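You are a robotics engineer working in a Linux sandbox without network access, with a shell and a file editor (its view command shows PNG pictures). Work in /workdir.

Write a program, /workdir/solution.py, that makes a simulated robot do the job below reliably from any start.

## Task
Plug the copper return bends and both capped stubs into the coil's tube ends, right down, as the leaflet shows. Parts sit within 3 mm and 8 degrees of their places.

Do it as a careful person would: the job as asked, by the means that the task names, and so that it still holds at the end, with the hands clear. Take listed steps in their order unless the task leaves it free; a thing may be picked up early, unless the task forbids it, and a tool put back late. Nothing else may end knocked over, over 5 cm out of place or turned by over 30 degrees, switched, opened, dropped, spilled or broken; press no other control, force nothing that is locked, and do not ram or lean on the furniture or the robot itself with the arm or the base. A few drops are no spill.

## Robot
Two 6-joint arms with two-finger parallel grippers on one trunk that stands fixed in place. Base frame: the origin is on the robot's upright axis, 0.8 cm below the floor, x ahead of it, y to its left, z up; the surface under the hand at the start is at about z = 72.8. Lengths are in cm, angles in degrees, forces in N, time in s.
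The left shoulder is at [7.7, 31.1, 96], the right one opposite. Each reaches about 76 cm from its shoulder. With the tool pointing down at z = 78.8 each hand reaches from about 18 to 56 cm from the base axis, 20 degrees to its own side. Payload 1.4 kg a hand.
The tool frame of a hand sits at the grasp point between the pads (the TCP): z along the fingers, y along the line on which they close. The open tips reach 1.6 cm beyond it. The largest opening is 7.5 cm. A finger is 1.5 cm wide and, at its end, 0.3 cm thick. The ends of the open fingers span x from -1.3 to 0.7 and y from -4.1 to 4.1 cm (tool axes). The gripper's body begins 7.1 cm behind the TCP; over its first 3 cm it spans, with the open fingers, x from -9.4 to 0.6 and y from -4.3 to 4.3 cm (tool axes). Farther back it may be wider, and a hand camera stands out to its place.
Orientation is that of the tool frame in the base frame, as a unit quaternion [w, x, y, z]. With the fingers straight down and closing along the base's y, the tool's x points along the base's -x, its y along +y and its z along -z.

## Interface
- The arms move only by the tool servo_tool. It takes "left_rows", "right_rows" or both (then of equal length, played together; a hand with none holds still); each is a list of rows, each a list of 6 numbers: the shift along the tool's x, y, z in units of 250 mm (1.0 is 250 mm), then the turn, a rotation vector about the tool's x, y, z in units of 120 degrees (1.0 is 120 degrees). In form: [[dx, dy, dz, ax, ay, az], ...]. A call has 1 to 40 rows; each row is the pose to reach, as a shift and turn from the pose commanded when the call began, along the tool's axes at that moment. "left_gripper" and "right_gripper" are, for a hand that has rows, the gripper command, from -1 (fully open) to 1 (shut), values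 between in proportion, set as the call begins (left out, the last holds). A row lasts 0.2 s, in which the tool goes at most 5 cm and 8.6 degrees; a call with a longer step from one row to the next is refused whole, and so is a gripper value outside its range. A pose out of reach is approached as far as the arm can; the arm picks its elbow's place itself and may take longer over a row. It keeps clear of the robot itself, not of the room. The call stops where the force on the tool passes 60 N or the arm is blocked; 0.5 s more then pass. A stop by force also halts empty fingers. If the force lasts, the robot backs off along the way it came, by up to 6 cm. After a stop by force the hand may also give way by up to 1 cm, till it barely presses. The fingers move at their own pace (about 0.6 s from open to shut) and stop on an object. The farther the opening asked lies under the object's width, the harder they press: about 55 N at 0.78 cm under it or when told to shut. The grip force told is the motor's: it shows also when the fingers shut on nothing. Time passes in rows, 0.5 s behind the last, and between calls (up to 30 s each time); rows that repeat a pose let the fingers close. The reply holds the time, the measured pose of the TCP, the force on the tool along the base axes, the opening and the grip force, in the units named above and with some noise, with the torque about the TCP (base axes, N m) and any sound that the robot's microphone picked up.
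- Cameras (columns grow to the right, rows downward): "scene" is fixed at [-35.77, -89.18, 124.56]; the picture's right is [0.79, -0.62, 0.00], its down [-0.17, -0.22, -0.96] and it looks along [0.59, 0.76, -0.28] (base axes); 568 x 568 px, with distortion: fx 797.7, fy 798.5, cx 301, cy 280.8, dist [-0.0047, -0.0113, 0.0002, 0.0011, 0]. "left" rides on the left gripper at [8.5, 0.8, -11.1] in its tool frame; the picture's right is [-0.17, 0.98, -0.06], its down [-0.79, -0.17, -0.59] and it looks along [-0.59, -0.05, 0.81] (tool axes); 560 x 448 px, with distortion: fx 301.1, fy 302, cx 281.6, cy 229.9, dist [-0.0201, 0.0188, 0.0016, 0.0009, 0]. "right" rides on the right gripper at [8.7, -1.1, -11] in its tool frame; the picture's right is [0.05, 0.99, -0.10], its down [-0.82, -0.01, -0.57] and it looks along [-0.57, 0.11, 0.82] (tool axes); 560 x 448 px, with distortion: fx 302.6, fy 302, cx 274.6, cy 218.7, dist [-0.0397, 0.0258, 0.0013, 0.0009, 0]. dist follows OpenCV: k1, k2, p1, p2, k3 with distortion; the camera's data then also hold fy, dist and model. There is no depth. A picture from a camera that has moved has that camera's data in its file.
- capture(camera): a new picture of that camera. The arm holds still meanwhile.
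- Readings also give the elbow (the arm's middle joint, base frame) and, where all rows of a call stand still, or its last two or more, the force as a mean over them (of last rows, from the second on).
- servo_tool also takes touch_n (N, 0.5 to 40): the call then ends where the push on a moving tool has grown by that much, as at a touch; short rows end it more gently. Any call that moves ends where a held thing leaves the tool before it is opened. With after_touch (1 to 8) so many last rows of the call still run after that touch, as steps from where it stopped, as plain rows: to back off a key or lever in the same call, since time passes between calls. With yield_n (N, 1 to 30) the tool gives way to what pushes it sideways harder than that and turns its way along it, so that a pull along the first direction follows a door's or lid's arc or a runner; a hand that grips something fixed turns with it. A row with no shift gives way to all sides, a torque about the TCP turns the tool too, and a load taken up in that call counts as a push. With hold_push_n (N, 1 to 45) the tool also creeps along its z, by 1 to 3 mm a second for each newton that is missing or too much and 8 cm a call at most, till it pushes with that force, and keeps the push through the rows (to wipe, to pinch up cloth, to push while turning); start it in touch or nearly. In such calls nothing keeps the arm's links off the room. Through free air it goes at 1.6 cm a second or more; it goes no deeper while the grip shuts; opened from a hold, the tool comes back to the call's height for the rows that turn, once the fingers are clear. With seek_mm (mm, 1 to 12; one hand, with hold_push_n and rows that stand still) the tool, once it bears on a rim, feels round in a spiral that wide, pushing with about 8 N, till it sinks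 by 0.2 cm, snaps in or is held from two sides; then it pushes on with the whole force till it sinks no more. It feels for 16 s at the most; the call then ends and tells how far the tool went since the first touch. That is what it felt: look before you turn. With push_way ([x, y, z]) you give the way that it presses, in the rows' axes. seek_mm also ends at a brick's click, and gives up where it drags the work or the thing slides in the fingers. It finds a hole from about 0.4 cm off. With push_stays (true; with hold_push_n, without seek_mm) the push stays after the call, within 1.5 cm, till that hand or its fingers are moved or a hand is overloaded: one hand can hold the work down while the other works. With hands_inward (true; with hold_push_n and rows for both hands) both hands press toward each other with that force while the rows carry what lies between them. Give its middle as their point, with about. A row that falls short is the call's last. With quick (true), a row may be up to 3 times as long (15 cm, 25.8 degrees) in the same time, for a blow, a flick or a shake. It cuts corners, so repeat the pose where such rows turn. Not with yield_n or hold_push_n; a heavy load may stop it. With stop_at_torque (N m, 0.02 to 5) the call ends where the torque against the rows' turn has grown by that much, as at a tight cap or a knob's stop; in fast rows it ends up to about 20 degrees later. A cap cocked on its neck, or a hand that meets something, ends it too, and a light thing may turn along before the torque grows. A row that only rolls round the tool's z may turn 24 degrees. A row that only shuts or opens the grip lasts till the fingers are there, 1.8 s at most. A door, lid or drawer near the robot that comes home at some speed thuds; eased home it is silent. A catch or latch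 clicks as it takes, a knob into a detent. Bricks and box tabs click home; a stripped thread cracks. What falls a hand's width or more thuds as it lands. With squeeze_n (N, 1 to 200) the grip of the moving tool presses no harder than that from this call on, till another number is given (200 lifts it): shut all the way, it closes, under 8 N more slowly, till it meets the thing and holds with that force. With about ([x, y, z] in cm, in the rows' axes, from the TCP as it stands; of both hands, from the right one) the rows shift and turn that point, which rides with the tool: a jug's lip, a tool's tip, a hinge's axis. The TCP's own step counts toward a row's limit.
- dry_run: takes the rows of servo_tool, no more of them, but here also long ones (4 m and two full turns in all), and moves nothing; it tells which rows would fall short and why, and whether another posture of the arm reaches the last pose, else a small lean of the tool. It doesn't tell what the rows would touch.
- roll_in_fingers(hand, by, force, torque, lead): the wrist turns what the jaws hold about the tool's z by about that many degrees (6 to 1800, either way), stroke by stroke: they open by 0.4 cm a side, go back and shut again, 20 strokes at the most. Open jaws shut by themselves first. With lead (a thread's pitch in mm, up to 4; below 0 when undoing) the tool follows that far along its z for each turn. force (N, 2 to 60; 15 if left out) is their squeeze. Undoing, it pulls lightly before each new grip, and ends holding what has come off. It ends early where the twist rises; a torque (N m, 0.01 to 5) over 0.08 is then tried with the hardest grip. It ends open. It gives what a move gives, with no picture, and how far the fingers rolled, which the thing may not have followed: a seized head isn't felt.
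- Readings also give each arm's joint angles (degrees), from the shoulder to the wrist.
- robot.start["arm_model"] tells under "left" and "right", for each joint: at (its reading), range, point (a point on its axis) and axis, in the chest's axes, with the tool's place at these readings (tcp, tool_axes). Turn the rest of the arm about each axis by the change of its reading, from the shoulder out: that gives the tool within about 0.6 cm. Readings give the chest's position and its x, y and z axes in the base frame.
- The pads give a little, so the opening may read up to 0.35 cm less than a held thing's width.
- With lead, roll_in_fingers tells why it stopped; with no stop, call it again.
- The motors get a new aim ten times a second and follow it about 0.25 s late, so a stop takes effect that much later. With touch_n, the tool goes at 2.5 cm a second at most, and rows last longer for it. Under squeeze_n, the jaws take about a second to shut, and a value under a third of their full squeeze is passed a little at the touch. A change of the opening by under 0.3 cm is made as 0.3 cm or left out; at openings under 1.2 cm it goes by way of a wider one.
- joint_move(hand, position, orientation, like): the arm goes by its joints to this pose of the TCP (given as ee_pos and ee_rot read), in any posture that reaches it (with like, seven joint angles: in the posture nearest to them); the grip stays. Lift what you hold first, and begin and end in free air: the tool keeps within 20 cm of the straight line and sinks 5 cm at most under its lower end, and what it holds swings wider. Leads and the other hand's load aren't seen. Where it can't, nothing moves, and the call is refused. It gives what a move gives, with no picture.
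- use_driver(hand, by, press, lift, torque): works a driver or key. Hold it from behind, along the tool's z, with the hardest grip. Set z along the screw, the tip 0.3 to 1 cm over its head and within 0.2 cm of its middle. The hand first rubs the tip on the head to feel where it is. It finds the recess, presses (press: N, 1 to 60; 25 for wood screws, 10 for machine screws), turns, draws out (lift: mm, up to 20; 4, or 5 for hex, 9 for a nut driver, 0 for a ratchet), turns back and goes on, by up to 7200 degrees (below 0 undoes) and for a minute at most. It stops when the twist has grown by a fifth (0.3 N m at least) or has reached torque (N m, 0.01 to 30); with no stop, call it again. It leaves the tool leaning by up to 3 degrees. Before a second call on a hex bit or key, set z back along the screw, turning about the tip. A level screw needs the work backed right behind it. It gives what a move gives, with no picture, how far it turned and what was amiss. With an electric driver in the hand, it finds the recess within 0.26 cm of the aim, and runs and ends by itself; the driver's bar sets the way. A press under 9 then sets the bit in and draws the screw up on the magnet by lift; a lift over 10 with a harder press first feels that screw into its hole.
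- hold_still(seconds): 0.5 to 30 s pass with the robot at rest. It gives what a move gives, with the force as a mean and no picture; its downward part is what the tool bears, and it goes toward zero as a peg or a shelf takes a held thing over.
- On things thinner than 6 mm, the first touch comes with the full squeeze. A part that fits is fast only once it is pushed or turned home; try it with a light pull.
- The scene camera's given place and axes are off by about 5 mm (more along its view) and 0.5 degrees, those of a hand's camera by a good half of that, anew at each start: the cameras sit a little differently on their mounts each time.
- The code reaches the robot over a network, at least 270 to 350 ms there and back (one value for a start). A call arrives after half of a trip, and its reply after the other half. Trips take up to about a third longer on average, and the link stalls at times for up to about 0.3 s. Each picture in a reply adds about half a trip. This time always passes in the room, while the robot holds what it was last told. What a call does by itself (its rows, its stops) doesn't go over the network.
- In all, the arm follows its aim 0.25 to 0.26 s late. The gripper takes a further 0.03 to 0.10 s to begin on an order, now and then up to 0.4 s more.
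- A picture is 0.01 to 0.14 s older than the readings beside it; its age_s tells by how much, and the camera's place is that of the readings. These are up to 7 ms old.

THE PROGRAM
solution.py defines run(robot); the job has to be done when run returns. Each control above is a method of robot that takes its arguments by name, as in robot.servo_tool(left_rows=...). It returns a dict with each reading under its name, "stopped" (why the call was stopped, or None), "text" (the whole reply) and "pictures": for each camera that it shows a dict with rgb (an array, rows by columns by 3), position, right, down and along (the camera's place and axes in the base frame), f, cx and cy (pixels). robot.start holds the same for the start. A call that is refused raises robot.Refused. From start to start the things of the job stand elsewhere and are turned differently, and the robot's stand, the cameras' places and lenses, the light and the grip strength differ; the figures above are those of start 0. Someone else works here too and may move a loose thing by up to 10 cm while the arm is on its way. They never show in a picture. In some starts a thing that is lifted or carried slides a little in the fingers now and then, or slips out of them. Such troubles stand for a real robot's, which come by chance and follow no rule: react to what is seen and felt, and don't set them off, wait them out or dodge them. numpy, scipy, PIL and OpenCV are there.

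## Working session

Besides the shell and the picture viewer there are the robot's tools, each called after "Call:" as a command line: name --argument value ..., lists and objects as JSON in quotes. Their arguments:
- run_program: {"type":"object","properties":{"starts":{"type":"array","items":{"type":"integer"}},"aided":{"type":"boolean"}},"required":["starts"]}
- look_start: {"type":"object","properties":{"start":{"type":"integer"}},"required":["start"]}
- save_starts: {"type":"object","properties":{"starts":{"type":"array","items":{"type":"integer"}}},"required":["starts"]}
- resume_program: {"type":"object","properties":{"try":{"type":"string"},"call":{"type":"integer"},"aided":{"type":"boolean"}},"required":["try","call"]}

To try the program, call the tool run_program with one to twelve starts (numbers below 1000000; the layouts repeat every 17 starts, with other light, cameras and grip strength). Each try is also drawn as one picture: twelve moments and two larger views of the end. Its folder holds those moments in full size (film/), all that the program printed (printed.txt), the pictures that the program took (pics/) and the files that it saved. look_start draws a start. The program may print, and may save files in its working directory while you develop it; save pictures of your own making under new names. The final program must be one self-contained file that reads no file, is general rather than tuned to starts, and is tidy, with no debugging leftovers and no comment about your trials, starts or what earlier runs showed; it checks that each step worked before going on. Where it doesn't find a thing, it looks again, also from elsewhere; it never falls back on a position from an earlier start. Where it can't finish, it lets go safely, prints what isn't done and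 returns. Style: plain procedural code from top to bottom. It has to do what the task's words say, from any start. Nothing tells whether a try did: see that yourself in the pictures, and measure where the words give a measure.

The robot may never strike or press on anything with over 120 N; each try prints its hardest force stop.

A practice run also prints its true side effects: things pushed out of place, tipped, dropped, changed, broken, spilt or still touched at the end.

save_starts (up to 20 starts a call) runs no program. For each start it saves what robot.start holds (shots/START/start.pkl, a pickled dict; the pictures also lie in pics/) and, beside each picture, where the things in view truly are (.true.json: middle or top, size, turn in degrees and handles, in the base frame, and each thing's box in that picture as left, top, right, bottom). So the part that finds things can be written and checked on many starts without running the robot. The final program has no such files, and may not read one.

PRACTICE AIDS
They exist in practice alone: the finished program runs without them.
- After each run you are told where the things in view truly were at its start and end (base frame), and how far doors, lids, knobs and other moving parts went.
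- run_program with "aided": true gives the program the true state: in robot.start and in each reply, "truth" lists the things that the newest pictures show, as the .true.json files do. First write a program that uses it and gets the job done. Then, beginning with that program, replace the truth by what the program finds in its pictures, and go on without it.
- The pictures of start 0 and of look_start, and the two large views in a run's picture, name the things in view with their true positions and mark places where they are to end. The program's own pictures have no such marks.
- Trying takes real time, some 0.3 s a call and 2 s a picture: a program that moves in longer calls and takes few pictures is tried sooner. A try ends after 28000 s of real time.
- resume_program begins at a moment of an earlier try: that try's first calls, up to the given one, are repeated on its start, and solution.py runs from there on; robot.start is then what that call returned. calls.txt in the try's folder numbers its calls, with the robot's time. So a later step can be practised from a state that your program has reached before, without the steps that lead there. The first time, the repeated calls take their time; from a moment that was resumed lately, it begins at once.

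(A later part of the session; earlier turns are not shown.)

```bash
cd /workdir && cat src/g_handle.py src/h_run.py
```

```text
# ---------------------------------------------------------------- picking up and putting down

def set_loose(job, parts, changed):
    """Replaces the list of loose parts; the grips on those near the change have to be thought over."""
    job["loose"] = parts
    for part in parts:
        if norm(gap(part["pose"], changed["pose"])[:3]) < 14:
            part.pop("holds", None)


def held_pose(arm):
    return tool_pose(arm) @ arm["held"]["pose"]


def let_go(arm, kind):
    """Takes the load off the arm, opens the fingers a little and draws them back."""
    arm["held"] = None
    play(arm, [arm["joints"]] * 3, WIDTH[kind] + GAPE)
    glide(arm, backed(tool_pose(arm), 4))


def pick(job, arm, part, pose, grip):
    """Takes a part, looking at it again and again on the way in."""
    park(job, arm["partner"])
    kind, others = part["kind"], obstacles(job, arm)
    for distance in (10, 4, 1.8, 0):
        goal = reach(arm, backed(pose @ grip, distance), margin=3.0)
        if distance < 4:
            glide(arm, backed(pose @ grip, distance))
        elif distance == 4 or (goal is not None and clearance(dict(arm, opening=3.5), goal, others) > 2):
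            travel(arm, goal, others, WIDTH[kind] + GAPE)
        else:
            continue
        doubt = spread((0.4, 0.4, 0.05), (0.3, 0.3, 4)) if distance > 3 else spread((0.2, 0.2, 0.04), (0.2, 0.2, 1))
        view = snap(arm)
        seen, share = sight_part([view], kind, pose, doubt, all_but(job, part), 6 if distance > 3 else 1)
        say("part", distance, deg(gap(seen, pose))[[0, 1, 2, 5]], share, "tool", deg(gap(inv(backed(seen @ grip, distance)) @ tool_pose(arm), np.eye(4))), keep("pick", kind, [view], seen))
        if share > 0.45:
            pose = seen
        elif distance > 3:
            raise Setback("a part is not where it was seen")
    axes = (pose @ grip)[:3, :3].T
    trim(arm, np.eye(4), pose @ grip, np.diag([0.8, 1, 0.3, 1, 1, 2]) @ block_diag(axes, axes), 0.12)
    if pose[2, 2] < 0.5 and pose[2, 3] < RACK + 2:
        sink(arm, 0.4 + max(0, gap(tool_pose(arm), pose @ grip)[2]))
    else:
        relax(arm)
    play(arm, [arm["command"]] * 4, 0)
    say("grip", arm["opening"], deg(gap(inv(pose @ grip) @ tool_pose(arm), np.eye(4))))
    if abs(arm["opening"] - WIDTH[kind]) > 0.5:
        let_go(arm, kind)
        raise Setback("a grip missed its part")
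    set_loose(job, [other for other in job["loose"] if other is not part], part)
    arm["held"] = dict(kind=kind, pose=inv(grip))
    glide(arm, raised(tool_pose(arm), LIFT))


def spare_place(job, arm):
    """A free pose on the board for the held part, at best one from which it can be taken straight to its seat."""
    kind, others, options = arm["held"]["kind"], obstacles(job, arm), []
    poses = rests(kind)
    poses += [pose for pose in poses if pose[2, 2] > 0.999] * (10 if kind == "bend" else 40)
    for _ in range(1500):
        like = alike(kind, poses[RANDOM.integers(len(poses))])
        part = dict(kind=kind, pose=moved(like[RANDOM.integers(len(like))], [*RANDOM.uniform((-13, -16), (-7, 16)), BOARD]), doubt=0)
        balls = thing_balls([part])
        if cdist(balls[:, :3], others[:, :3]).min() > 3 and -14 < balls[:, 0].min() and balls[:, 0].max() < -6.5:
            cost = strain(arm, part["pose"] @ inv(arm["held"]["pose"]), kind, others, LIFT, 0.3)
            options += [(cost + 100 * oddness(part["pose"]), part)] * bool(cost < np.inf)
    if not options:
        raise Setback("there is no place to put the part down")
    seat = seat_holds(job, open_seats(job)[0])
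    options = sorted(options, key=lambda option: option[0])[:40:4]
    return min(options, key=lambda option: option[0] + min(60, (pick_holds(job, option[1]) + seat).min()))[1]


def put_down(job, arm):
    park(job, arm["partner"])
    part = spare_place(job, arm)
    tool = part["pose"] @ inv(arm["held"]["pose"])
    say("PUT", part["pose"][:3, 3], part["pose"][2, 2])
    travel(arm, reach(arm, raised(tool, LIFT), margin=3.0), obstacles(job, arm))
    glide(arm, raised(tool, 0.6))
    sink(arm, 0.6 + gap(tool_pose(arm), tool)[2])
    relax(arm)
    set_loose(job, job["loose"] + [part], part)
    let_go(arm, part["kind"])


# ---------------------------------------------------------------- plugging in

def two_views(job, things):
    """A picture from each hand, located by the tube ends in it."""
    views = [snap(arm) for arm in job["arms"]]
    for arm, view in zip(job["arms"], views):
        masked = dict(view, hand=with_partner(arm, view))
        seen = sight_coil(arm, masked, things)
        view["camera"], view["seen"] = masked["camera"], seen and (round(float(seen["share"]), 2), seen["count"])
    return [dict(view, hand=with_partner(arm, view)) for arm, view in zip(job["arms"], views)]


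def sight_held(job, arm, doubt, tries):
    """Measures how the part sits in the fingers; gives the share of its outline that was met."""
    kind, expected = arm["held"]["kind"], arm["held"]["pose"]
    views = two_views(job, job["seated"] + [dict(kind=kind, pose=held_pose(arm))])
    pose, share = sight_part(views, kind, held_pose(arm), doubt, job["seated"], tries)
    if share < 0.7:
        pose, share = max((pose, share + 0.05), sight_part(views, kind, held_pose(arm), spread(0.4, 14), job["seated"], 40),
                          key=lambda found: found[1])
    say("held", deg(gap(pose, held_pose(arm))), share, [v["seen"] for v in views], keep("held", kind, views, pose))
    if share > 0.55:
        arm["held"]["pose"] = inv(tool_pose(arm)) @ pose
    return share


def seat_for(job, arm, seat, near=None):
    """That like pose of the seat which suits the grip best, as it is now."""
    others, poses = thing_balls([CUPS] + all_but(job)), alike(seat["kind"], seat["pose"])
    costs = [strain(arm, pose @ inv(arm["held"]["pose"]), seat["kind"], others, HOVER if near is None else 2.5, 0.3)
             + (0 if near is None else 8 * norm(gap(pose, near)[3:])) for pose in poses]
    if min(costs) == np.inf or (near is not None and norm(gap(poses[np.argmin(costs)], near)[3:]) > 0.6):
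        raise Setback("the part sits badly in the fingers")
    return poses[np.argmin(costs)]


def watch(job, arm, goal):
    """Brings the other hand's camera to where it sees the seat and the held part well."""
    hand = placed_balls(goal @ inv(arm["held"]["pose"]), hand_balls(3))
    for slope, swing in ((68, 0), (52, 25), (52, -25)):
        view = look_at(job, arm["partner"], goal[:3, 3] + [0, 0, 3], 0, slope, 25, swing, hand)
        if view and sight_held(job, arm, spread(0.3, 6), 16) > 0.62:
            return
    raise Setback("the held part could not be measured")


def align(job, arm, goal):
    """Sets the part's ends on the line along which the shoulder will lower them onto the goal."""
    for _ in range(5):
        sight_held(job, arm, spread(0.1, 2), 1)
        rider = arm["held"]["pose"]
        x, y, z = point_jacobian(arm, rider[:3, 3])[:3, 1]
        weight = block_diag([[1, 0, -x / z], [0, 1, -y / z]], [0, 0, PITCH / 2 * (arm["held"]["kind"] == "bend")])
        say("  off", weight @ gap(held_pose(arm), goal), deg(gap(held_pose(arm), goal))[2:5])
        if norm(weight @ gap(goal, held_pose(arm))) < 0.08:
            return
        trim(arm, rider, goal, weight, 0.04)


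def is_home(pose, goal, tolerance):
    off = gap(pose, goal)
    return off[2] < tolerance and norm(off[:2]) < 0.5 and pose[2, 2] > np.cos(np.radians(9))


def insert(job, arm, goal, nudge):
    """Lowers the part into the tube ends and, once it has entered, pushes it home; tells whether it got there."""
    glide(arm, raised(goal, SEAT + 0.9) @ inv(arm["held"]["pose"]))
    align(job, arm, moved(goal, [*nudge, SEAT]))
    sink(arm, held_pose(arm)[2, 3] + 0.9)
    for force in (0, 8, 14, 21):
        if force:
            push(arm, carry(arm["held"]["pose"], [0, 0, APEX]), force)
            relax(arm)
        sight_held(job, arm, spread(0.15, 3), 2)
        say("  push", force, deg(gap(held_pose(arm), goal)), true_off(arm, goal))
        if force and is_home(held_pose(arm), goal, 0.15):
            break
        if held_pose(arm)[2, 3] > -0.3 and (force or norm(gap(held_pose(arm), goal)[:2]) > 0.25):
            return False
    return is_home(held_pose(arm), goal, 0.55)


def check_seat(job, seat, views):
    """Sees whether a part sits right down in its seat; if not, that seat is open again."""
    things = [other for other in job["seated"] if other is not seat]
    share = sight_part(views, seat["kind"], seat["pose"], spread(0.01, 0.5), things, slack=0.05)[1]
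    pose, best = sight_part(views, seat["kind"], seat["pose"], spread(0.4, 8), things, 12)
    say("  check", share, best, deg(gap(pose, seat["pose"])), true_off(job["arms"][0], seat["pose"], seat["kind"]), keep("check", seat["kind"], views, pose))
    if best < 0.5 or (share < best - 0.1 and not is_home(pose, seat["pose"], 0.3)):
        job["seated"] = things
        job["loose"] += [dict(kind=seat["kind"], pose=pose, doubt=0)] * bool(best > 0.5)
        raise Setback("a part does not sit in its place")


def plug(job, arm, seat):
    goal = seat_for(job, arm, seat)
    travel(arm, reach(arm, raised(goal, HOVER) @ inv(arm["held"]["pose"]), margin=3.0), obstacles(job, arm))
    watch(job, arm, goal)
    for nudge in ((0, 0), (0, 0), (0.16, 0), (-0.16, 0), (0, 0.16), (0, -0.16)):
        goal = seat_for(job, arm, seat, goal)
        if insert(job, arm, goal, nudge):
            break
        glide(arm, raised(tool_pose(arm), 2.5 - held_pose(arm)[2, 3]))
    else:
        raise Setback("the part would not go in")
    job["seated"].append(seat)
    let_go(arm, seat["kind"])
    check_seat(job, seat, two_views(job, job["seated"]))


# ---------------------------------------------------------------- the job

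def survey(job):
    """Finds all loose parts anew, looking farther afield while some are missing."""
    job["loose"] = [part for part in job["loose"] if on_coil(part)]
    views, kept = [], job["loose"]
    for looks in (SIDE_VIEWS, WIDER_VIEWS):
        for arm in job["arms"]:
            check_arm(job, arm)
            views += scan(job, arm, looks)
        found = []
        for _ in range(2):
            found += find_parts(views, job["seated"] + kept + found)
            job["loose"] = kept + found
            say("FOUND", *[(p["kind"][0], p["pose"][:3, 3].round(1).tolist(), round(float(p["pose"][2, 2]), 2), round(float(p["share"]), 2)) for p in found], keep_survey(job, views))
            if all(missing(all_but(job), kind) <= 0 for kind in GRIPS):
                return


def inspect(job):
    """Looks over the finished coil, from each end with the hand of that side."""
    for arm in job["arms"]:
        park(job, arm)
    for arm in job["arms"]:
        look_at(job, arm, (0, 3 * arm["sign"], 2), 0, 58, 32)
    views = two_views(job, job["seated"])
    for seat in job["seats"]:
        if sum(len(silhouette(view, seat["kind"], inv(seat["pose"]) @ view["camera"], 0)[0]) for view in views) > 50:
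            check_seat(job, seat, views)


def work(job, chance):
    """Goes on with the job from whatever state it is in."""
    for arm in job["arms"]:
        if arm["held"]:
            put_down(job, arm)
    if open_seats(job):
        survey(job)
    for _ in range(2 * len(STEPS)):
        if not open_seats(job):
            return inspect(job)
        arm, part, pose, grip, direct = choose(job, chance)
        pick(job, arm, part, pose, grip)
        if direct:
            plug(job, arm, open_seats(job)[0])
            chance = 0
        else:
            put_down(job, arm)
    raise Setback("no grip was found that serves at the seat")


def finish(job):
    """Sets down what is still held and takes the hands clear."""
    for arm in sorted(job["arms"], key=lambda arm: not arm["held"]):
        for action in (put_down, park):
            try:
                if arm["held"] or action is park:
                    action(job, arm)
            except Setback as trouble:
                print(f"The {arm['side']} hand is not clear: {trouble}.")


def run(robot):
    left, right = make_arm(robot, "left"), make_arm(robot, "right")
    left["partner"], right["partner"] = right, left
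    job = dict(arms=[left, right], loose=[], seated=[], seats=[seat_of(step) for step in STEPS])
    setbacks = []
    while len(setbacks) < 16 and setbacks.count(len(job["seated"])) < 6:
        try:
            work(job, 2 * max(0, setbacks.count(len(job["seated"])) - 0.5))
            break
        except Setback as trouble:
            print(f"Setback with {len(job['seated'])} parts in: {trouble}.")
            say("SETBACK", trouble)
            setbacks.append(len(job["seated"]))
    finish(job)
    for seat in open_seats(job):
        print(f"Not done: {NAMES[seat['kind']]} in tube ends {seat['holes']}.")
    print(f"{len(job['seated'])} of {len(STEPS)} parts are in place.")
```

```bash
cd /workdir && cat src/b_vision.py
```

```text
# ---------------------------------------------------------------- models of the copper parts

def ring(centre, axis, radius, count):
    across = unit(np.cross(axis, [1, 0, 0]))
    angles = np.arange(count)[:, None] * 2 * np.pi / count
    outward = np.cos(angles) * across + np.sin(angles) * np.cross(axis, across)
    return centre + radius * outward, outward


def make_shape(pieces):
    """A shape from round pieces: (one end, other end, their radii, colour, which of the ends show a rim)."""
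    hulls, sides, rims, balls = [], [], [], []
    for a, b, radius_a, radius_b, colour, ends in pieces:
        a, b = np.array(a, float), np.array(b, float)
        axis, count = unit(b - a), max(1, round(norm(b - a) / 0.3))
        hulls.append(np.vstack([ring(a, axis, radius_a, 12)[0], ring(b, axis, radius_b, 12)[0]]))
        for t in (np.arange(count) + 0.5) / count:
            balls.append(np.r_[a + t * (b - a), radius_a + t * (radius_b - radius_a), colour])
            if colour != PLAIN:
                sides.append(np.r_[balls[-1][:4], axis, colour])
        for end in ends:
            points, outward = ring((a, b)[end], axis, (radius_a, radius_b)[end], 16)
            rims.append(np.c_[points, outward, np.cross(axis, outward), np.full(16, colour)])
    return dict(hulls=np.array(hulls), sides=np.array(sides), rims=np.vstack(rims), balls=np.array(balls))


def bend_shape():
    arc = [(0, PITCH / 2 * np.cos(a), LEG + PITCH / 2 * np.sin(a)) for a in np.linspace(0, np.pi, 21)]
    pieces = [(a, b, TUBE, TUBE, COPPER, ()) for a, b in zip(arc, arc[1:])]
    for y in (-PITCH / 2, PITCH / 2):
        pieces += [((0, y, 0), (0, y, 0.9), TUBE, TUBE, COPPER, (0,)), ((0, y, 0.9), (0, y, LEG), 0.6, 0.6, PLAIN, ())]
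    return make_shape(pieces)


def stub_shape(kind):
    return make_shape([((0, 0, a), (0, 0, b), ra, rb, colour, (0,) if a == 0 else (1,) * (colour in (YELLOW, BLUE)))
                       for a, b, ra, rb, colour in PROFILES[kind]])


SHAPES = dict(bend=bend_shape(), yellow=stub_shape("yellow"), blue=stub_shape("blue"),
              cups=make_shape([(h - [0, 0, CUP_HEIGHT], h, CUP_RADIUS, CUP_RADIUS, COPPER, (0, 1)) for h in HOLES]))
CUPS = dict(kind="cups", pose=np.eye(4))


def outline(shape, eye):
    """Points that may lie on the silhouette, each with its outward and its running direction and its colour."""
    sides = shape["sides"]
    centre, radius, axis = sides[:, :3], sides[:, 3:4], sides[:, 4:7]
    sight = eye - centre
    across = sight - axis * (sight * axis).sum(1, keepdims=True)
    lean = np.minimum(1, radius / norm(across, axis=1, keepdims=True))
    found = [shape["rims"]]
    for sign in (-1, 1):
        outward = lean * unit(across) + sign * np.sqrt(1 - lean ** 2) * np.cross(axis, unit(across))
        found.append(np.c_[centre + radius * outward, outward, axis, sides[:, 7]][lean[:, 0] < 0.7])
    return np.vstack(found)


# ---------------------------------------------------------------- pictures

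def project(view, camera, points):
    local = (points - camera[:3, 3]) @ camera[:3, :3]
    depth = np.maximum(local[..., 2], 0.5)
    x, y = local[..., 0] / depth, local[..., 1] / depth
    fx, fy, cx, cy, k1, k2, p1, p2 = view["lens"]
    r2 = np.minimum(x * x + y * y, 2.5)
    gain, xy = 1 + k1 * r2 + k2 * r2 * r2, np.clip(x * y, -1.3, 1.3)
    return np.stack([fx * (x * gain + 2 * p1 * xy + p2 * (r2 + 2 * np.minimum(x * x, r2))) + cx,
                     fy * (y * gain + 2 * p2 * xy + p1 * (r2 + 2 * np.minimum(y * y, r2))) + cy], -1)


def sample(image, pixels):
    """The image's values at any array of pixel places; 0 outside of it."""
    flat = np.asarray(pixels, np.float32).reshape(-1, 2)
    grid = np.vstack([flat, np.zeros((-len(flat) % 512 + 512, 2), np.float32)]).reshape(-1, 512, 2)
    values = cv2.remap(image, np.clip(grid, -9, 9999), None, cv2.INTER_LINEAR)
    return values.reshape((-1,) + image.shape[2:])[:len(flat)].reshape(pixels.shape[:-1] + image.shape[2:])


def paint(mask, hulls):
    for pixels in hulls:
        cv2.fillConvexPoly(mask, cv2.convexHull(np.int32(np.clip(pixels, -3000, 3000) * 8)), 1, shift=3)
    return mask


def finger(opening, sign):
    return (FINGER + [0, opening / 2, 0]) * [1, sign, 1]


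def hand_mask(arm, view):
    half = view["opening"] / 2 + 2.6
    solids = [np.array([(x, y, z) for x in (0.8, -9.4) for y in (-half, half) for z in (-5.4, -13)])]
    for sign in (-1, 1):
        points = finger(view["opening"], sign)
        solids += [points[1:5], np.vstack([points[[0, 1, 4, 5]], [(-9.4, sign * view["opening"] / 2, -6.3)]])]
    return paint(np.zeros(view["rgb"].shape[:2], np.float32), [project(view, arm["mount"], s) for s in solids])


def develop(arm, view):
    """Balances the colours on the grey fingers and works out how coppery, yellow and blue each pixel is."""
    hand = hand_mask(arm, view)
    view["hand"] = cv2.dilate(hand, np.ones((3, 3) if arm["fingers_seen"] else (21, 21), np.uint8))
    image = view["rgb"].astype(np.float32)
    grey = cv2.blur(image, (5, 5))[cv2.erode(hand, np.ones((21, 21), np.uint8)) > 0] + 1
    image /= np.float32(np.median(grey / grey[:, 1:2], 0))
    view["light"] = cv2.GaussianBlur(128 * (image / 128) ** 2.2, (0, 0), 0.6)
    red, green, blue = np.moveaxis(np.log(cv2.GaussianBlur(image, (0, 0), 0.8) + 8), -1, 0)
    warm = np.clip((green - blue + 0.04) / 0.1, 0, 1)
    view["tones"] = np.dstack([np.clip(red - green, 0.05, 0.65) * warm / 0.5,
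                               np.clip(green - blue - 1.5 * np.abs(red - green - 0.1) - 0.25, 0, 0.6) / 0.5,
                               np.clip(blue - green - 0.15, 0, 0.5) / 0.4])


def snap(arm):
    """Takes a picture with the arm's camera."""
    picture = arm["robot"].capture(camera=arm["side"])["pictures"][arm["side"]]
    joints = inverse(arm, camera_pose(picture) @ inv(arm["told_mount"]), arm["joints"])
    if joints is not None:
        note_joints(arm, joints)
    lens = np.r_[picture["f"], picture.get("fy", picture["f"]), picture["cx"], picture["cy"],
                 picture.get("dist", np.zeros(4))[:4]]
    view = dict(rgb=np.asarray(picture["rgb"]), lens=lens, opening=arm["opening"], joints=arm["joints"],
                play=arm["play"], camera=tool_pose(arm) @ camera_mount(arm))
    develop(arm, view)
    return view


def with_partner(arm, view):
    """A picture's mask of the hand, with the other hand's fingers added."""
    other, mask = arm["partner"], view["hand"].copy()
    corners = np.vstack([FINGER * [1, 0, 1], FINGER * [1, 0, 1] + np.outer(0.6 - 0.22 * FINGER[:, 2], [0, 1, 0])])
    for sign in (-1, 1):
        points = carry(tool_pose(other), (corners + [0, other["opening"] / 2, 0]) * [1, sign, 1])
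        if ((points - view["camera"][:3, 3]) @ view["camera"][:3, 2]).min() > 2:
            paint(mask, [project(view, view["camera"], points)])
    return mask


def hidden(eye, points):
    """Which points the coil, the board or a rack hides from the eye."""
    ray = points - eye
    ray = np.where(np.abs(ray) < 1e-6, 1e-6, ray)
    result = np.zeros(points.shape[:-1], bool)
    for low, high in np.vstack([BOXES, [[(-2.3, -14.3, -2), (2.3, 14.3, 0.15)]]]):
        a, b = (low - eye) / ray, (high - [0, 0, 0.15] - eye) / ray
        enter, leave = np.minimum(a, b).max(-1), np.maximum(a, b).min(-1)
        result |= (enter < leave) & (enter < 1) & (leave > 0)
    return result


def cover(view, things):
    mask = np.zeros_like(view["hand"])
    for thing in things:
        camera = inv(thing["pose"]) @ view["camera"]
        hulls = SHAPES[thing["kind"]]["hulls"]
        paint(mask, project(view, camera, hulls[((hulls - camera[:3, 3]) @ camera[:3, 2]).min(1) > 2]))
    return mask


def summit(values, index):
    """Climbs each row of values from index to its peak: the peak's place and its height (0 at the row's end)."""
    rows, last = np.arange(len(index)), values.shape[1] - 2
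    for _ in range(2):
        index = np.clip(index, 1, last)
        index = index - 1 + np.argmax([values[rows, index + d] for d in (-1, 0, 1)], 0)
    inside = (index >= 1) & (index <= last)
    index = np.clip(index, 1, last)
    a, b, c = (values[rows, index + d] for d in (-1, 0, 1))
    return index + np.clip(0.5 * (a - c) / (a - 2 * b + c - 1e-6), -1, 1), b * inside


def silhouette(view, kind, camera, others):
    """The visible silhouette: points of the shape, their pixels, outward directions in the picture and colours."""
    edge = outline(SHAPES[kind], camera[:3, 3])
    edge = edge[~hidden(view["camera"][:3, 3], carry(view["camera"] @ inv(camera), edge[:, :3])) | (kind == "cups")]
    points = edge[:, :3]
    pixels = project(view, camera, points)
    normal = unit(project(view, camera, points + 0.01 * edge[:, 6:9]) - pixels)[:, ::-1] * [1, -1]
    normal *= np.sign(((project(view, camera, points + 0.01 * edge[:, 3:6]) - pixels) * normal).sum(1))[:, None]
    free = 1 - np.maximum(view["hand"], others)
    outside = free * (1 - cover(dict(view, camera=camera), [dict(kind=kind, pose=np.eye(4))]))
    good = (sample(outside, pixels + 1.8 * normal) > 0.6) & (sample(outside, pixels + 3.5 * normal) > 0.9)
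    good &= sample(1 - view["hand"], pixels - 2.5 * normal) > 0.9
    good &= (points - camera[:3, 3]) @ camera[:3, 2] > 4
    return points[good], pixels[good], normal[good], edge[good, 9].astype(int)


def find_edges(view, pixels, normal, colour, width):
    """How far along each normal the part's colour ends, how clearly, and how much it changes at the pixel itself."""
    steps = np.arange(-width - 3, width + 3.01, 0.5)
    line, aside = pixels[:, None] + steps[:, None] * normal[:, None], (normal[:, ::-1] * [1, -1])[:, None]
    light = sum(sample(view["light"], line + k * aside) for k in (-1, 0, 1)) / 3
    tone = ndimage.uniform_filter1d(sample(view["tones"], line)[np.arange(len(line)), :, colour], 5, axis=1)
    contrast = np.clip((tone[:, 2:-10] - tone[:, 10:-2] - 0.04) / 0.35, 0, 1)
    change = light[:, 7:-5] - light[:, 5:-7]
    tint = (change * np.array([(-1, 0.5, 0.5), (-0.5, -0.5, 1), (0.7, 0.3, -1)])[colour][:, None]).sum(-1)
    strength = np.sqrt(0.3 * change.mean(-1) ** 2 + np.maximum(tint, 0) ** 2)
    place, height = summit(strength, (np.sqrt(strength) * contrast).argmax(1))
    clear = contrast[np.arange(len(line)), np.int32(place + 0.5)] * np.clip(height / 3, 0, 1)
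    return np.c_[place / 2 - width, clear, contrast[:, 2 * width]]


def fit(views, kind, cameras, doubt, others, widths, slack=0.01):
    """Lays a shape's silhouette on its edges; each picture may be off by some slack in pixels.

    cameras(x) gives each view's camera in the shape's frame for six unknowns x, whose covariance is doubt.
    Gives x, what the pictures tell of it, the share of the silhouette that was met and its length in points.
    """
    firm = block_diag(inv(doubt), np.eye(2 * len(views)) / slack ** 2)
    x, shifts = np.zeros(len(firm)), np.eye(2 * len(views)).reshape(len(views), 2, -1)
    for width in widths:
        rows, nudged = [np.zeros((0, len(x) + 3))], [cameras(x[:6] + 1e-4 * e) for e in np.eye(6)]
        for i, (view, camera) in enumerate(zip(views, cameras(x[:6]))):
            points, pixels, normal, colour = silhouette(view, kind, camera, others[i])
            if len(points) > 3:
                slope = np.array([((project(view, c[i], points) - pixels) * normal).sum(1) / 1e-4 for c in nudged]).T
                edges = find_edges(view, pixels + shifts[i] @ x[6:], normal, colour, width)
                rows.append(np.c_[edges, slope, normal @ shifts[i]])
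        rows = np.vstack(rows)
        (miss, weight, contrast), slope, step, noise = rows[:, :3].T, rows[:, 3:], np.zeros_like(x), 0.3 * width
        for scale in (2, 1.4, 1):
            trust = weight / (1 + ((miss - slope @ step) / (noise * scale)) ** 2) / noise ** 2
            told = slope.T @ (slope * trust[:, None])
            step = solve(told + firm, slope.T @ (trust * miss) - firm @ x)
        x = x + step
    met = np.maximum((weight > 0.15) & (np.abs(miss - slope @ step) < 1.0), 0.8 * contrast * (kind != "cups"))
    return x[:6], told[:6, :6], met.sum() / max(len(met), 16), len(met)


def swivel_to_cups(view):
    """The camera's pose after the small swivel that best puts copper on the tube ends and none between them."""
    middles = HOLES - [0, 0, 0.9]
    between = np.vstack([middles + [0, PITCH / 2, -0.5], middles * [2, 1, 1.6]])
    copper = np.clip(view["tones"][..., COPPER] * 2 - 0.5, 0, 1) * (1 - view["hand"])
    copper = cv2.GaussianBlur(copper, (0, 0), 3)
    cameras = [view["camera"] @ frame(turn("x", a) @ turn("y", b)) for a, b in product(np.arange(-4, 4.1, 0.5), repeat=2)]
    return max(cameras, key=lambda c: sample(copper, project(view, c, middles)).mean()
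               - sample(copper, project(view, c, between)).mean())


def sight_coil(arm, view, things=(), guess=None):
    """Corrects the tool's pose by the tube ends in view.  A guess stands in for an arm not yet calibrated."""
    mount, reckoned, doubt = camera_mount(arm), tool_at(arm, view["joints"], view["play"]), pose_doubt(arm)
    best = None
    for second_try in (False, True):
        camera = swivel_to_cups(view) if second_try else view["camera"] if guess is None else guess
        start, trial = camera @ inv(mount), dict(view, camera=camera)
        x, told, share, count = fit([trial], "cups", lambda x: [moved(start, x) @ mount],
                                    3 * doubt + spread(0.15, 0.4) if guess is None and not second_try else spread(2, 5),
                                    [cover(trial, things)], (8, 5, 3, 2, 2))
        if count >= 45 and share > (best["share"] if best else 0.55):
            best = dict(joints=view["joints"], play=view["play"], tool=moved(start, x), mount=mount, share=share,
                        count=count, weight=np.linalg.cholesky(inv(inv(told + inv(spread(2, 5))) * 3 + doubt)).T)
        if share > 0.75 or guess is not None:
            break
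    if best:
        view["camera"], arm["fix"] = best["tool"] @ mount, gap(best["tool"], reckoned)
    return best


def search_coil(view):
    """Looks all over the picture for the pattern of tube ends; gives the camera's rough pose against it."""
    copper = np.clip(view["tones"][..., COPPER] * 2 - 0.5, 0, 1) * (1 - view["hand"])
    cell, best = 0.25, (0, None, None, None)
    x, y = np.meshgrid(np.arange(-25, 25, cell), np.arange(-48, 48, cell), indexing="ij")
    for yaw in range(-24, 25, 3):
        plane = np.stack([x, y, np.full_like(x, -CUP_HEIGHT / 2)], -1) @ turn("z", yaw).T
        top = sample(copper, project(view, view["camera"], plane))
        spots = np.minimum(cv2.GaussianBlur(top, (0, 0), 1.8) - cv2.GaussianBlur(top, (0, 0), 6), 0.4)
        for size in np.arange(0.8, 1.25, 0.025):
            score = sum(spots[10 + i:i - 10, 70 + j:j - 70] for i, j in np.int32(np.round(HOLES[:, :2] * size / cell)))
            i, j = np.unravel_index(score.argmax(), score.shape)
            if score[i, j] > best[0]:
                best = (score[i, j], plane[i + 10, j + 70], yaw, size)
    score, place, yaw, size = best
    blobs = cv2.morphologyEx(np.uint8(copper > 0.5), cv2.MORPH_CLOSE, np.ones((3, 3), np.uint8))
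    centres = np.array([(c.min(0) + c.max(0))[0] / 2 for c in
                        cv2.findContours(blobs, cv2.RETR_EXTERNAL, cv2.CHAIN_APPROX_NONE)[0] if len(c) > 18])
    if score < 3.5 or len(centres) < 6:
        return None
    eye = view["camera"][:3, 3]
    start = inv(frame(turn("z", yaw), eye + (place - eye) / size + [0, 0, CUP_HEIGHT / 2])) @ view["camera"]
    x, middles, firm = np.zeros(6), HOLES - [0, 0, CUP_HEIGHT / 2], inv(spread(1.5, 2))
    for width in (7, 6, 5, 4, 3, 2, 2, 2):
        pixels, *nudged = [project(view, moved(np.eye(4), x + 1e-4 * e) @ start, middles)
                           for e in np.vstack([np.zeros(6), np.eye(6)])]
        miss = centres[norm(centres - pixels[:, None], axis=2).argmin(1)] - pixels
        trust = np.repeat((1 + (norm(miss, axis=1) / width) ** 2) ** -2.0, 2)
        slope = np.array([(p - pixels).ravel() / 1e-4 for p in nudged]).T
        x = x + solve(slope.T @ (slope * trust[:, None]) + firm, slope.T @ (trust * miss.ravel()) - firm @ x)
    return moved(np.eye(4), x) @ start


def sight_fingers(arm, views):
    """Finds how the camera truly sits on the hand from the fingers, which alone stay sharp in a mean of views."""
    view, told = views[0], arm["told_mount"]
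    mean = np.float32(np.mean([v["rgb"] for v in views], 0))
    light = cv2.GaussianBlur(128 * (mean / 128) ** 2.2, (0, 0), 0.6)
    soft = cv2.GaussianBlur(np.log(mean + 10), (0, 0), 1.2)
    edge = []
    for sign in (-1, 1):
        corners = finger(view["opening"], sign)
        for a, b, count in zip(corners, corners[1:], (12, 10, 2, 6, 8)):
            edge += [np.r_[a + t * (b - a), sign * (b - a)] for t in (np.arange(count) + 0.5) / count]
    points, along = np.array(edge)[:, :3], np.array(edge)[:, 3:]
    normal = unit(project(view, told, points + 0.01 * along) - project(view, told, points))[:, ::-1] * [-1, 1]
    shifts = np.mgrid[-0.9:0.91:0.09, -0.9:0.91:0.09, -1.6:1.21:0.2].reshape(3, -1).T
    pixels = project(view, told, points - (shifts @ told[:3, :3].T)[:, None])
    contrast = norm(sample(soft, pixels + 1.5 * normal) - sample(soft, pixels - 1.5 * normal), axis=2)
    x, firm = np.r_[shifts[np.minimum(contrast, 0.6).mean(1).argmax()], 0, 0, 0], inv(spread((0.3, 0.3, 0.5), 0.2))
    for width in (4, 3, 2, 2):
        pixels, *nudged = [project(view, told @ moved(np.eye(4), x + 1e-4 * e), points)
                           for e in np.vstack([np.zeros(6), np.eye(6)])]
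        line = sample(light, pixels[:, None] + np.arange(-width - 1, width + 1.01, 0.5)[:, None] * normal[:, None])
        strength = norm(line[:, 2:] - line[:, :-2], axis=2)
        place, height = summit(strength, (strength / (line[:, 1:-1].mean(-1) + 10)).argmax(1))
        miss = place / 2 - width - 0.5
        trust = np.clip(height / 8, 0, 1) / (1 + (miss / (0.25 * width)) ** 2) / 0.7 ** 2
        slope = np.array([((p - pixels) * normal).sum(1) / 1e-4 for p in nudged]).T
        x = x + solve(slope.T @ (slope * trust[:, None]) + firm, slope.T @ (trust * miss) - firm @ x)
    if np.median(np.abs(miss)) < 0.7:
        arm["mount"], arm["fingers_seen"] = told @ moved(np.eye(4), x), True


def sight_part(views, kind, pose, doubt, things, tries=1, slack=0.3):
    """Fits a part's pose to pictures, from scattered starts if need be; gives it and the share of its outline met."""
    masks, pivot = [cover(view, [CUPS, *things]) for view in views], frame(place=(0, 0, GRIP_HEIGHT[kind]))
    best = (pose, 0.0)
    for i in range(tries):
        scatter = RANDOM.multivariate_normal(np.zeros(6), doubt) * min(i / 2, 1.5)
        start = moved((best[0] if i % 2 else pose) @ pivot, scatter * (0.3 if i % 2 else 1))
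        x, _, share, _ = fit(views, kind, lambda x: [pivot @ inv(moved(start, x)) @ view["camera"] for view in views],
                             doubt, masks, (11, 7, 5, 3, 2, 2), slack)
        if share > best[1]:
            best = (moved(start, x) @ inv(pivot), share)
        if best[1] > 0.8 - 0.005 * i:
            break
    return best
```

```bash
cd /workdir && cat src/d_survey.py src/f_plan.py dev/devlog.py
```

```text
# ---------------------------------------------------------------- looking round

def park(job, arm):
    goal = inverse(arm, frame(turn("z", 25 * arm["sign"]) @ turn("y", -10) @ DOWN, (30, 46 * arm["sign"], 100)))
    if norm(goal - arm["joints"]) > 0.2:
        travel(arm, goal, obstacles(job, arm))


def look_at(job, arm, aim, twist, slope, distance, swing=0, keep_off=np.zeros((0, 4))):
    """A picture of a place, taken as nearly as can be with the given twist, slope off the vertical and distance."""
    others, away = np.vstack([obstacles(job, arm), keep_off + [0, 0, 0, 1.5]]), aim - shoulder(arm)
    heading, other, opened = np.degrees(np.arctan2(away[1], away[0])) + swing, arm["partner"], dict(arm, opening=7.5)
    screen = np.vstack([placed_balls(tool_pose(other), hand_balls(other["opening"])), keep_off, keep_off[-1:] * [1, 1, 1, 2]])
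    screen = screen[norm(screen[:, :3] - aim, axis=1) > 3.5]
    changes = product(range(-32, 33, 8), (0, -25, 25, -50, 50), (0, -15, 15, -30, 30), (0, 3, 6, 10))
    for more, twisted, swung, farther in sorted(changes, key=lambda c: np.abs(c) @ [1, 0.4, 0.8, 2.5]):
        line_of_sight = turn("z", heading + swung) @ turn("y", -min(slope + more, 80))
        rotation = line_of_sight @ turn("z", twist + twisted) @ DOWN @ turn("y", 22)
        eye = aim + line_of_sight[:, 2] * (distance + farther)
        if (cdist(np.linspace(aim, eye, 30), screen[:, :3]) < screen[:, 3] + 0.6).any():
            continue
        joints = reach(arm, frame(rotation, eye - rotation @ arm["mount"][:3, 3]), margin=7.0)
        if joints is not None and clearance(opened, joints, others) > 2.5 and not hidden(eye, np.array([aim]))[0]:
            travel(arm, joints, others)
            if arm["opening"] < 7.2 and not arm["held"]:
                play(arm, [arm["command"]] * 3, 7.5)
            return snap(arm)
    return None


def learn(arm, seen):
    """Adds a sighting of the coil to the arm's calibration and drops any that disagrees with the rest."""
    arm["sightings"].append(seen)
    misses = calibrate(arm)
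    if misses.max() > 4:
        say("drop", arm["side"], seen["share"], seen["count"], misses.argmax(), len(misses), misses.max())
        del arm["sightings"][misses.argmax()]
        calibrate(arm)
    if not arm["partner"]["sightings"]:
        arm["partner"]["errors"][:7] = arm["errors"][:7]


def find_coil(job, arm, view):
    """Finds the coil in a picture although the arm's errors are not well known yet, and learns from it."""
    guess, sure = search_coil(view), len(arm["sightings"]) >= 3
    found = [sight_coil(arm, view, job["seated"])] if sure else []
    if guess is not None:
        offset = view["camera"] @ inv(guess)
        whole = sample(1 - view["hand"], project(view, guess, HOLES[[0, 15]] * 1.22)).min() > 0.5
        if not whole and not arm["sightings"]:      # the pattern may be a pitch off, so it only serves to aim better
            arm["errors"][:2] = to_base(arm["errors"], offset)[:2, 3]
            return False
        if sure or not whole:
            steps = np.vstack([HOLES - HOLES[3], HOLES - HOLES[11]])
            guess = moved(guess, steps[norm(steps - offset[:3, 3], axis=1).argmin()])
        found.append(sight_coil(arm, view, job["seated"], guess))
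    if any(found):
        learn(arm, max(filter(None, found), key=lambda seen: seen["share"]))
    return any(found)


def measure_arm(job, arm):
    """Looks at the coil from several sides to learn where it is and how the arm and its camera are off."""
    park(job, arm["partner"])
    arm["sightings"] = []
    for x, y in ((0, 3), (0, 4), (0, 15), (0, 2), (8, 5), (0, 6), (-6, -10), (0, 0)):
        views = [look_at(job, arm, (x, y * arm["sign"], 1), 20 * arm["sign"], 44 + x, 33)]
        if views[0] and find_coil(job, arm, views[0]):
            break
    else:
        raise Setback("the coil was not found")
    for y, twist, slope, distance in COIL_VIEWS:
        view = look_at(job, arm, (0, y * arm["sign"], 0.1), twist * arm["sign"], slope, distance)
        if view:
            find_coil(job, arm, view)
            views.append(view)
    if len(arm["sightings"]) < 5:
        raise Setback("the coil was not seen well enough")
    sight_fingers(arm, views)
    calibrate(arm)
    say("errors", arm["side"], len(arm["sightings"]), arm["errors"], arm["fingers_seen"], gap(arm["mount"], arm["told_mount"])[:3])


def check_arm(job, arm):
    """Measures an arm that has not been measured yet, or that no longer finds the coil where it was."""
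    if len(arm["sightings"]) < 5:
        return measure_arm(job, arm)
    park(job, arm["partner"])
    for y, twist, slope, distance in COIL_VIEWS[:3]:
        view = look_at(job, arm, (0, y * arm["sign"], 0.1), twist * arm["sign"], slope, distance)
        if view and sight_coil(arm, view, all_but(job)) and norm(arm["fix"][:3]) < 0.8:
            return
    measure_arm(job, arm)


def scan(job, arm, looks):
    """Pictures of places on the arm's own side; the coil, where it shows, refines the arm's calibration."""
    views, sign = [], arm["sign"]
    for x, y, twist, slope, swing in looks + RANDOM.normal(0, [0.5, 0.5, 4, 2, 4], np.shape(looks)):
        view = look_at(job, arm, (x, y * sign, -11), twist * sign, slope, 27, swing * sign)
        seen = view and sight_coil(arm, view, job["seated"])
        if seen and seen["count"] > 120:
            learn(arm, seen)
        views += [view] if view else []
    for view in views:
        view["camera"] = tool_at(arm, view["joints"], view["play"]) @ camera_mount(arm)
        say(view.update(side=arm["side"]))
    return views


# ---------------------------------------------------------------- choosing parts and grips

def make_grip(kind, pitch, inset, cost, roll=0, along=0):
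    """The tool's pose in the part's frame.

    The tool is pitched about its closing line, rolled about the tube and led along the arc by these angles;
    the part lies by inset behind the fingertips.
    """
    rotation, centre = turn("y", roll) @ turn("z", 90) @ DOWN @ turn("y", -pitch), frame(place=(0, 0, LEG))
    contact = FINGER[2] * [1, 0, 1] - inset * np.array([0.55, 0, 0.83])
    pose = centre @ frame(turn("x", along)) @ inv(centre) @ frame(rotation, [0, 0, GRIP_HEIGHT[kind]] - rotation @ contact)
    return dict(pose=pose, cost=cost, name=(roll, pitch, along, round(inset, 1)))


def bend_grips():
    grips = []
    for pitch, sign in product(range(-18, 58, 15), (1, -1)):
        slant, cost = np.cos(np.radians(pitch - 33)), ((pitch - 12) / 30) ** 2
        grips += [make_grip("bend", pitch, (1.35 - roll / 160) / slant, cost + roll / 25, sign * roll)
                  for roll in (0, 24, 36, 48, 60, 75)[sign < 0:]]
        grips += [make_grip("bend", pitch, depth / slant, cost + extra + abs(along) / 50, sign * roll, along)
                  for roll, depth, extra in ((90, 0.5, 4), (79, 0.35, 5)) for along in (0, 22, -22, 44, -44, 62, -62)]
    return grips


GRIPS = dict(bend=bend_grips(), **{kind: [make_grip(kind, pitch, 1.45 if pitch < 70 else 0.85, ((pitch - 16) / 30) ** 2)
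                                          for pitch in range(-8, 100, 8)] for kind in PROFILES})


def alike(kind, pose):
    """The poses in which a part looks the same."""
    return [pose @ frame(turn("z", angle)) for angle in range(0, 360, 180 if kind == "bend" else 15)]


def seat_of(step):
    kind, holes = step
    along = HOLES[holes[0]] - HOLES[holes[-1]]
    return dict(kind=kind, holes=holes, pose=frame(turn("z", np.degrees(np.arctan2(-along[0], along[1]))),
                                                   HOLES[list(holes)].mean(0) - [0, 0, SEAT]))


def strain(arm, tool, kind, others, lift, give=0.0):
    """How tight it is to hold a part with the tool there, to draw back from it and to lift it; inf if impossible."""
    if tool[2, 2] > 0.1 + give:
        return np.inf
    balls, room, postures = hand_balls(WIDTH[kind] + GAPE), np.inf, [None]
    for distance in (0, 1.5, 4):
        free = free_space(arm, placed_balls(backed(tool, distance), balls), others)
        room = min(room, (free + 0.2 + give - 0.075 * norm(balls[:, :3], axis=1)).min())
        if room < 0:
            return np.inf
    for pose in (tool, backed(tool, 4), raised(tool, lift)):
        postures.append(reach(arm, pose, postures[-1], 6 - 10 * give))
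        if postures[-1] is None or link_room(arm, postures[-1], placed_balls(pose, balls), others) < 0.8:
            return np.inf
    inward = max(0, postures[1][0] * arm["axes"][0, 2] * -arm["sign"])
    return 0.35 / (room + 0.15) + 25 / min(leeway(arm, joints) for joints in postures[1:]) + inward ** 2


def holds(arm, thing, others, lift):
    """For each grip on a part: its strain, and which of the part's like poses suits it best."""
    kind, poses = thing["kind"], alike(thing["kind"], thing["pose"])
    table = np.array([[strain(arm, pose @ grip["pose"], kind, others, lift) for pose in poses] for grip in GRIPS[kind]])
    return table.min(1), [poses[i] for i in table.argmin(1)]


def pick_holds(job, part):
    if "holds" not in part:
        part["holds"] = [holds(arm, part, thing_balls([CUPS] + all_but(job, part)), LIFT) for arm in job["arms"]]
    return np.array([strains for strains, _ in part["holds"]]) + [grip["cost"] for grip in GRIPS[part["kind"]]]


def seat_holds(job, seat):
    if "holds" not in seat:
        earlier = job["seats"][:STEPS.index((seat["kind"], seat["holes"]))]
        seat["holds"] = [holds(arm, seat, thing_balls([CUPS] + earlier + job["seated"]), HOVER) for arm in job["arms"]]
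    return np.array([strains for strains, _ in seat["holds"]])


def choose(job, chance):
    """The arm, the part, its like pose and the grip for the next seat, such that the later seats get parts too.

    Some chance varies the choice.  Also tells whether that grip serves at the seat or has to be changed on the way.
    """
    kind = open_seats(job)[0]["kind"]
    parts = [part for part in job["loose"] if part["kind"] == kind]
    parts = list(filter(on_coil, parts)) or parts
    if not parts:
        raise Setback("no part for the next place was found")
    picks = np.array([pick_holds(job, part) + part["doubt"] for part in parts])
    picks += chance * RANDOM.random(picks.shape)
    seats = np.array([seat_holds(job, seat) for seat in open_seats(job) if seat["kind"] == kind])
    costs = picks + np.minimum(seats, 60)[:, None]
    best = np.minimum(costs.min((2, 3)), 100)
    best[0] += 1000 * (best[0] == 100)
    rows, columns = linear_sum_assignment(best[:len(parts)])
    if best[0, columns[0]] > 100:
        raise Setback("no part can be gripped")
    side, grip = np.unravel_index(costs[0, columns[0]].argmin(), seats[0].shape)
    part = parts[columns[0]]
    say("PLAN", len(job["seated"]), kind, job["arms"][side]["side"], part["pose"][:3, 3].round(), round(part["pose"][2, 2], 1), GRIPS[kind][grip]["name"], picks[columns[0], side, grip] - GRIPS[kind][grip]["cost"], seats[0, side, grip])
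    return job["arms"][side], part, part["holds"][side][1][grip], GRIPS[kind][grip]["pose"], seats[0, side, grip] < 60


# ---- dev logging
import pickle, time, traceback, zlib
np.set_printoptions(precision=2, suppress=True, linewidth=200)
LOG, NOTE, TRUTH = [], [], {}
KEPT = []
def say(*a):
    a = [x for x in a if x is not None]
    if not a or a[0] == 'guess': return
    NOTE.append(f'[{len(LOG)-1}] ' + ' '.join('%.2f' % x if isinstance(x, float) else str(x) for x in a))
class Spy:
    def __init__(s, robot):
        s.r, s.start, s.Refused = robot, robot.start, robot.Refused
        LOG.append(('start', {}, robot.start, 0)); s.truth = robot.start.get('truth')
    def __getattr__(s, name):
        def call(**k):
            t = time.time()
            try: r = getattr(s.r, name)(**k)
            except s.Refused as e:
                LOG.append((name, k, str(e), 0)); say('REFUSED', name, e); raise
            LOG.append((name, k, r, time.time() - t))
            s.truth = r.get('truth') or s.truth
            extra = [l for l in r['text'].split('\n') if not l.startswith(('left_', 'right_', 'time', 'chest', 'left joints', 'right joints', 'stop'))]
            if name != 'capture' and (r.get('stopped') or extra): say('TEXT', r.get('stopped'), extra)
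            return r
        return call
_run = run
def run(robot):
    t = time.time(); c = time.process_time()
    try: _run(Spy(robot))
    except Exception: print(traceback.format_exc()[-900:])
    finally:
        pickle.dump(KEPT, open('kept.pkl', 'wb')); pickle.dump([(n, k, r if isinstance(r, str) or n in ('start', 'capture') else dict(r, pictures={}), t) for n, k, r, t in LOG], open('log.pkl', 'wb')); open('note.txt', 'w').write('\n'.join(NOTE) + '\n')
        print('calls', len(LOG), 'real', int(time.time() - t), 'cpu', int(time.process_time() - c))
def deg(g): return np.r_[g[:3],np.degrees(g[3:])]
def slim(v): return {k:v[k] for k in v if k not in('light','tones','hand')}
def tru(robot,name,near=None):
    T=[t for t in robot.truth if name in t['name']]
    if near is not None and T: T=[min(T,key=lambda t:norm(np.array(t['centre'])-near))]
    return T
def keep(tag,kind,views,pose): KEPT.append((len(LOG)-1,tag,kind,[dict(slim(v),hand=np.packbits(v['hand']>0)) for v in views],pose))
def keep_survey(job,views):
    TRUTH['n']=TRUTH.get('n',-1)+1
    pickle.dump(([(v['side'],slim(v)) for v in views],{a['side']:{k:a[k] for k in a if k not in('robot','partner')} for a in job['arms']}),open('views%s.pkl'%(TRUTH['n'] or ''),'wb'))
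def true_off(arm,goal,kind=None):
    rb=arm['robot'];kind=kind or arm['held']['kind']
    if not rb.truth or not tru(rb,'evap'): return None
    c=tru(rb,'evap')[0];sc=c['size'][0]/32.75;C=frame(turn('z',c['yaw']+90),np.r_[c['centre'][:2],c['foot_top_z'][1]]);mid=carry(goal,[0,0,1.85 if kind=='bend' else 3.47])
    t=tru(rb,kind,carry(C,sc*mid))
    return t and 'TRUE %s %s'%(carry(inv(C),t[0]['centre'])/sc-mid,t[0]['tilt'])
```

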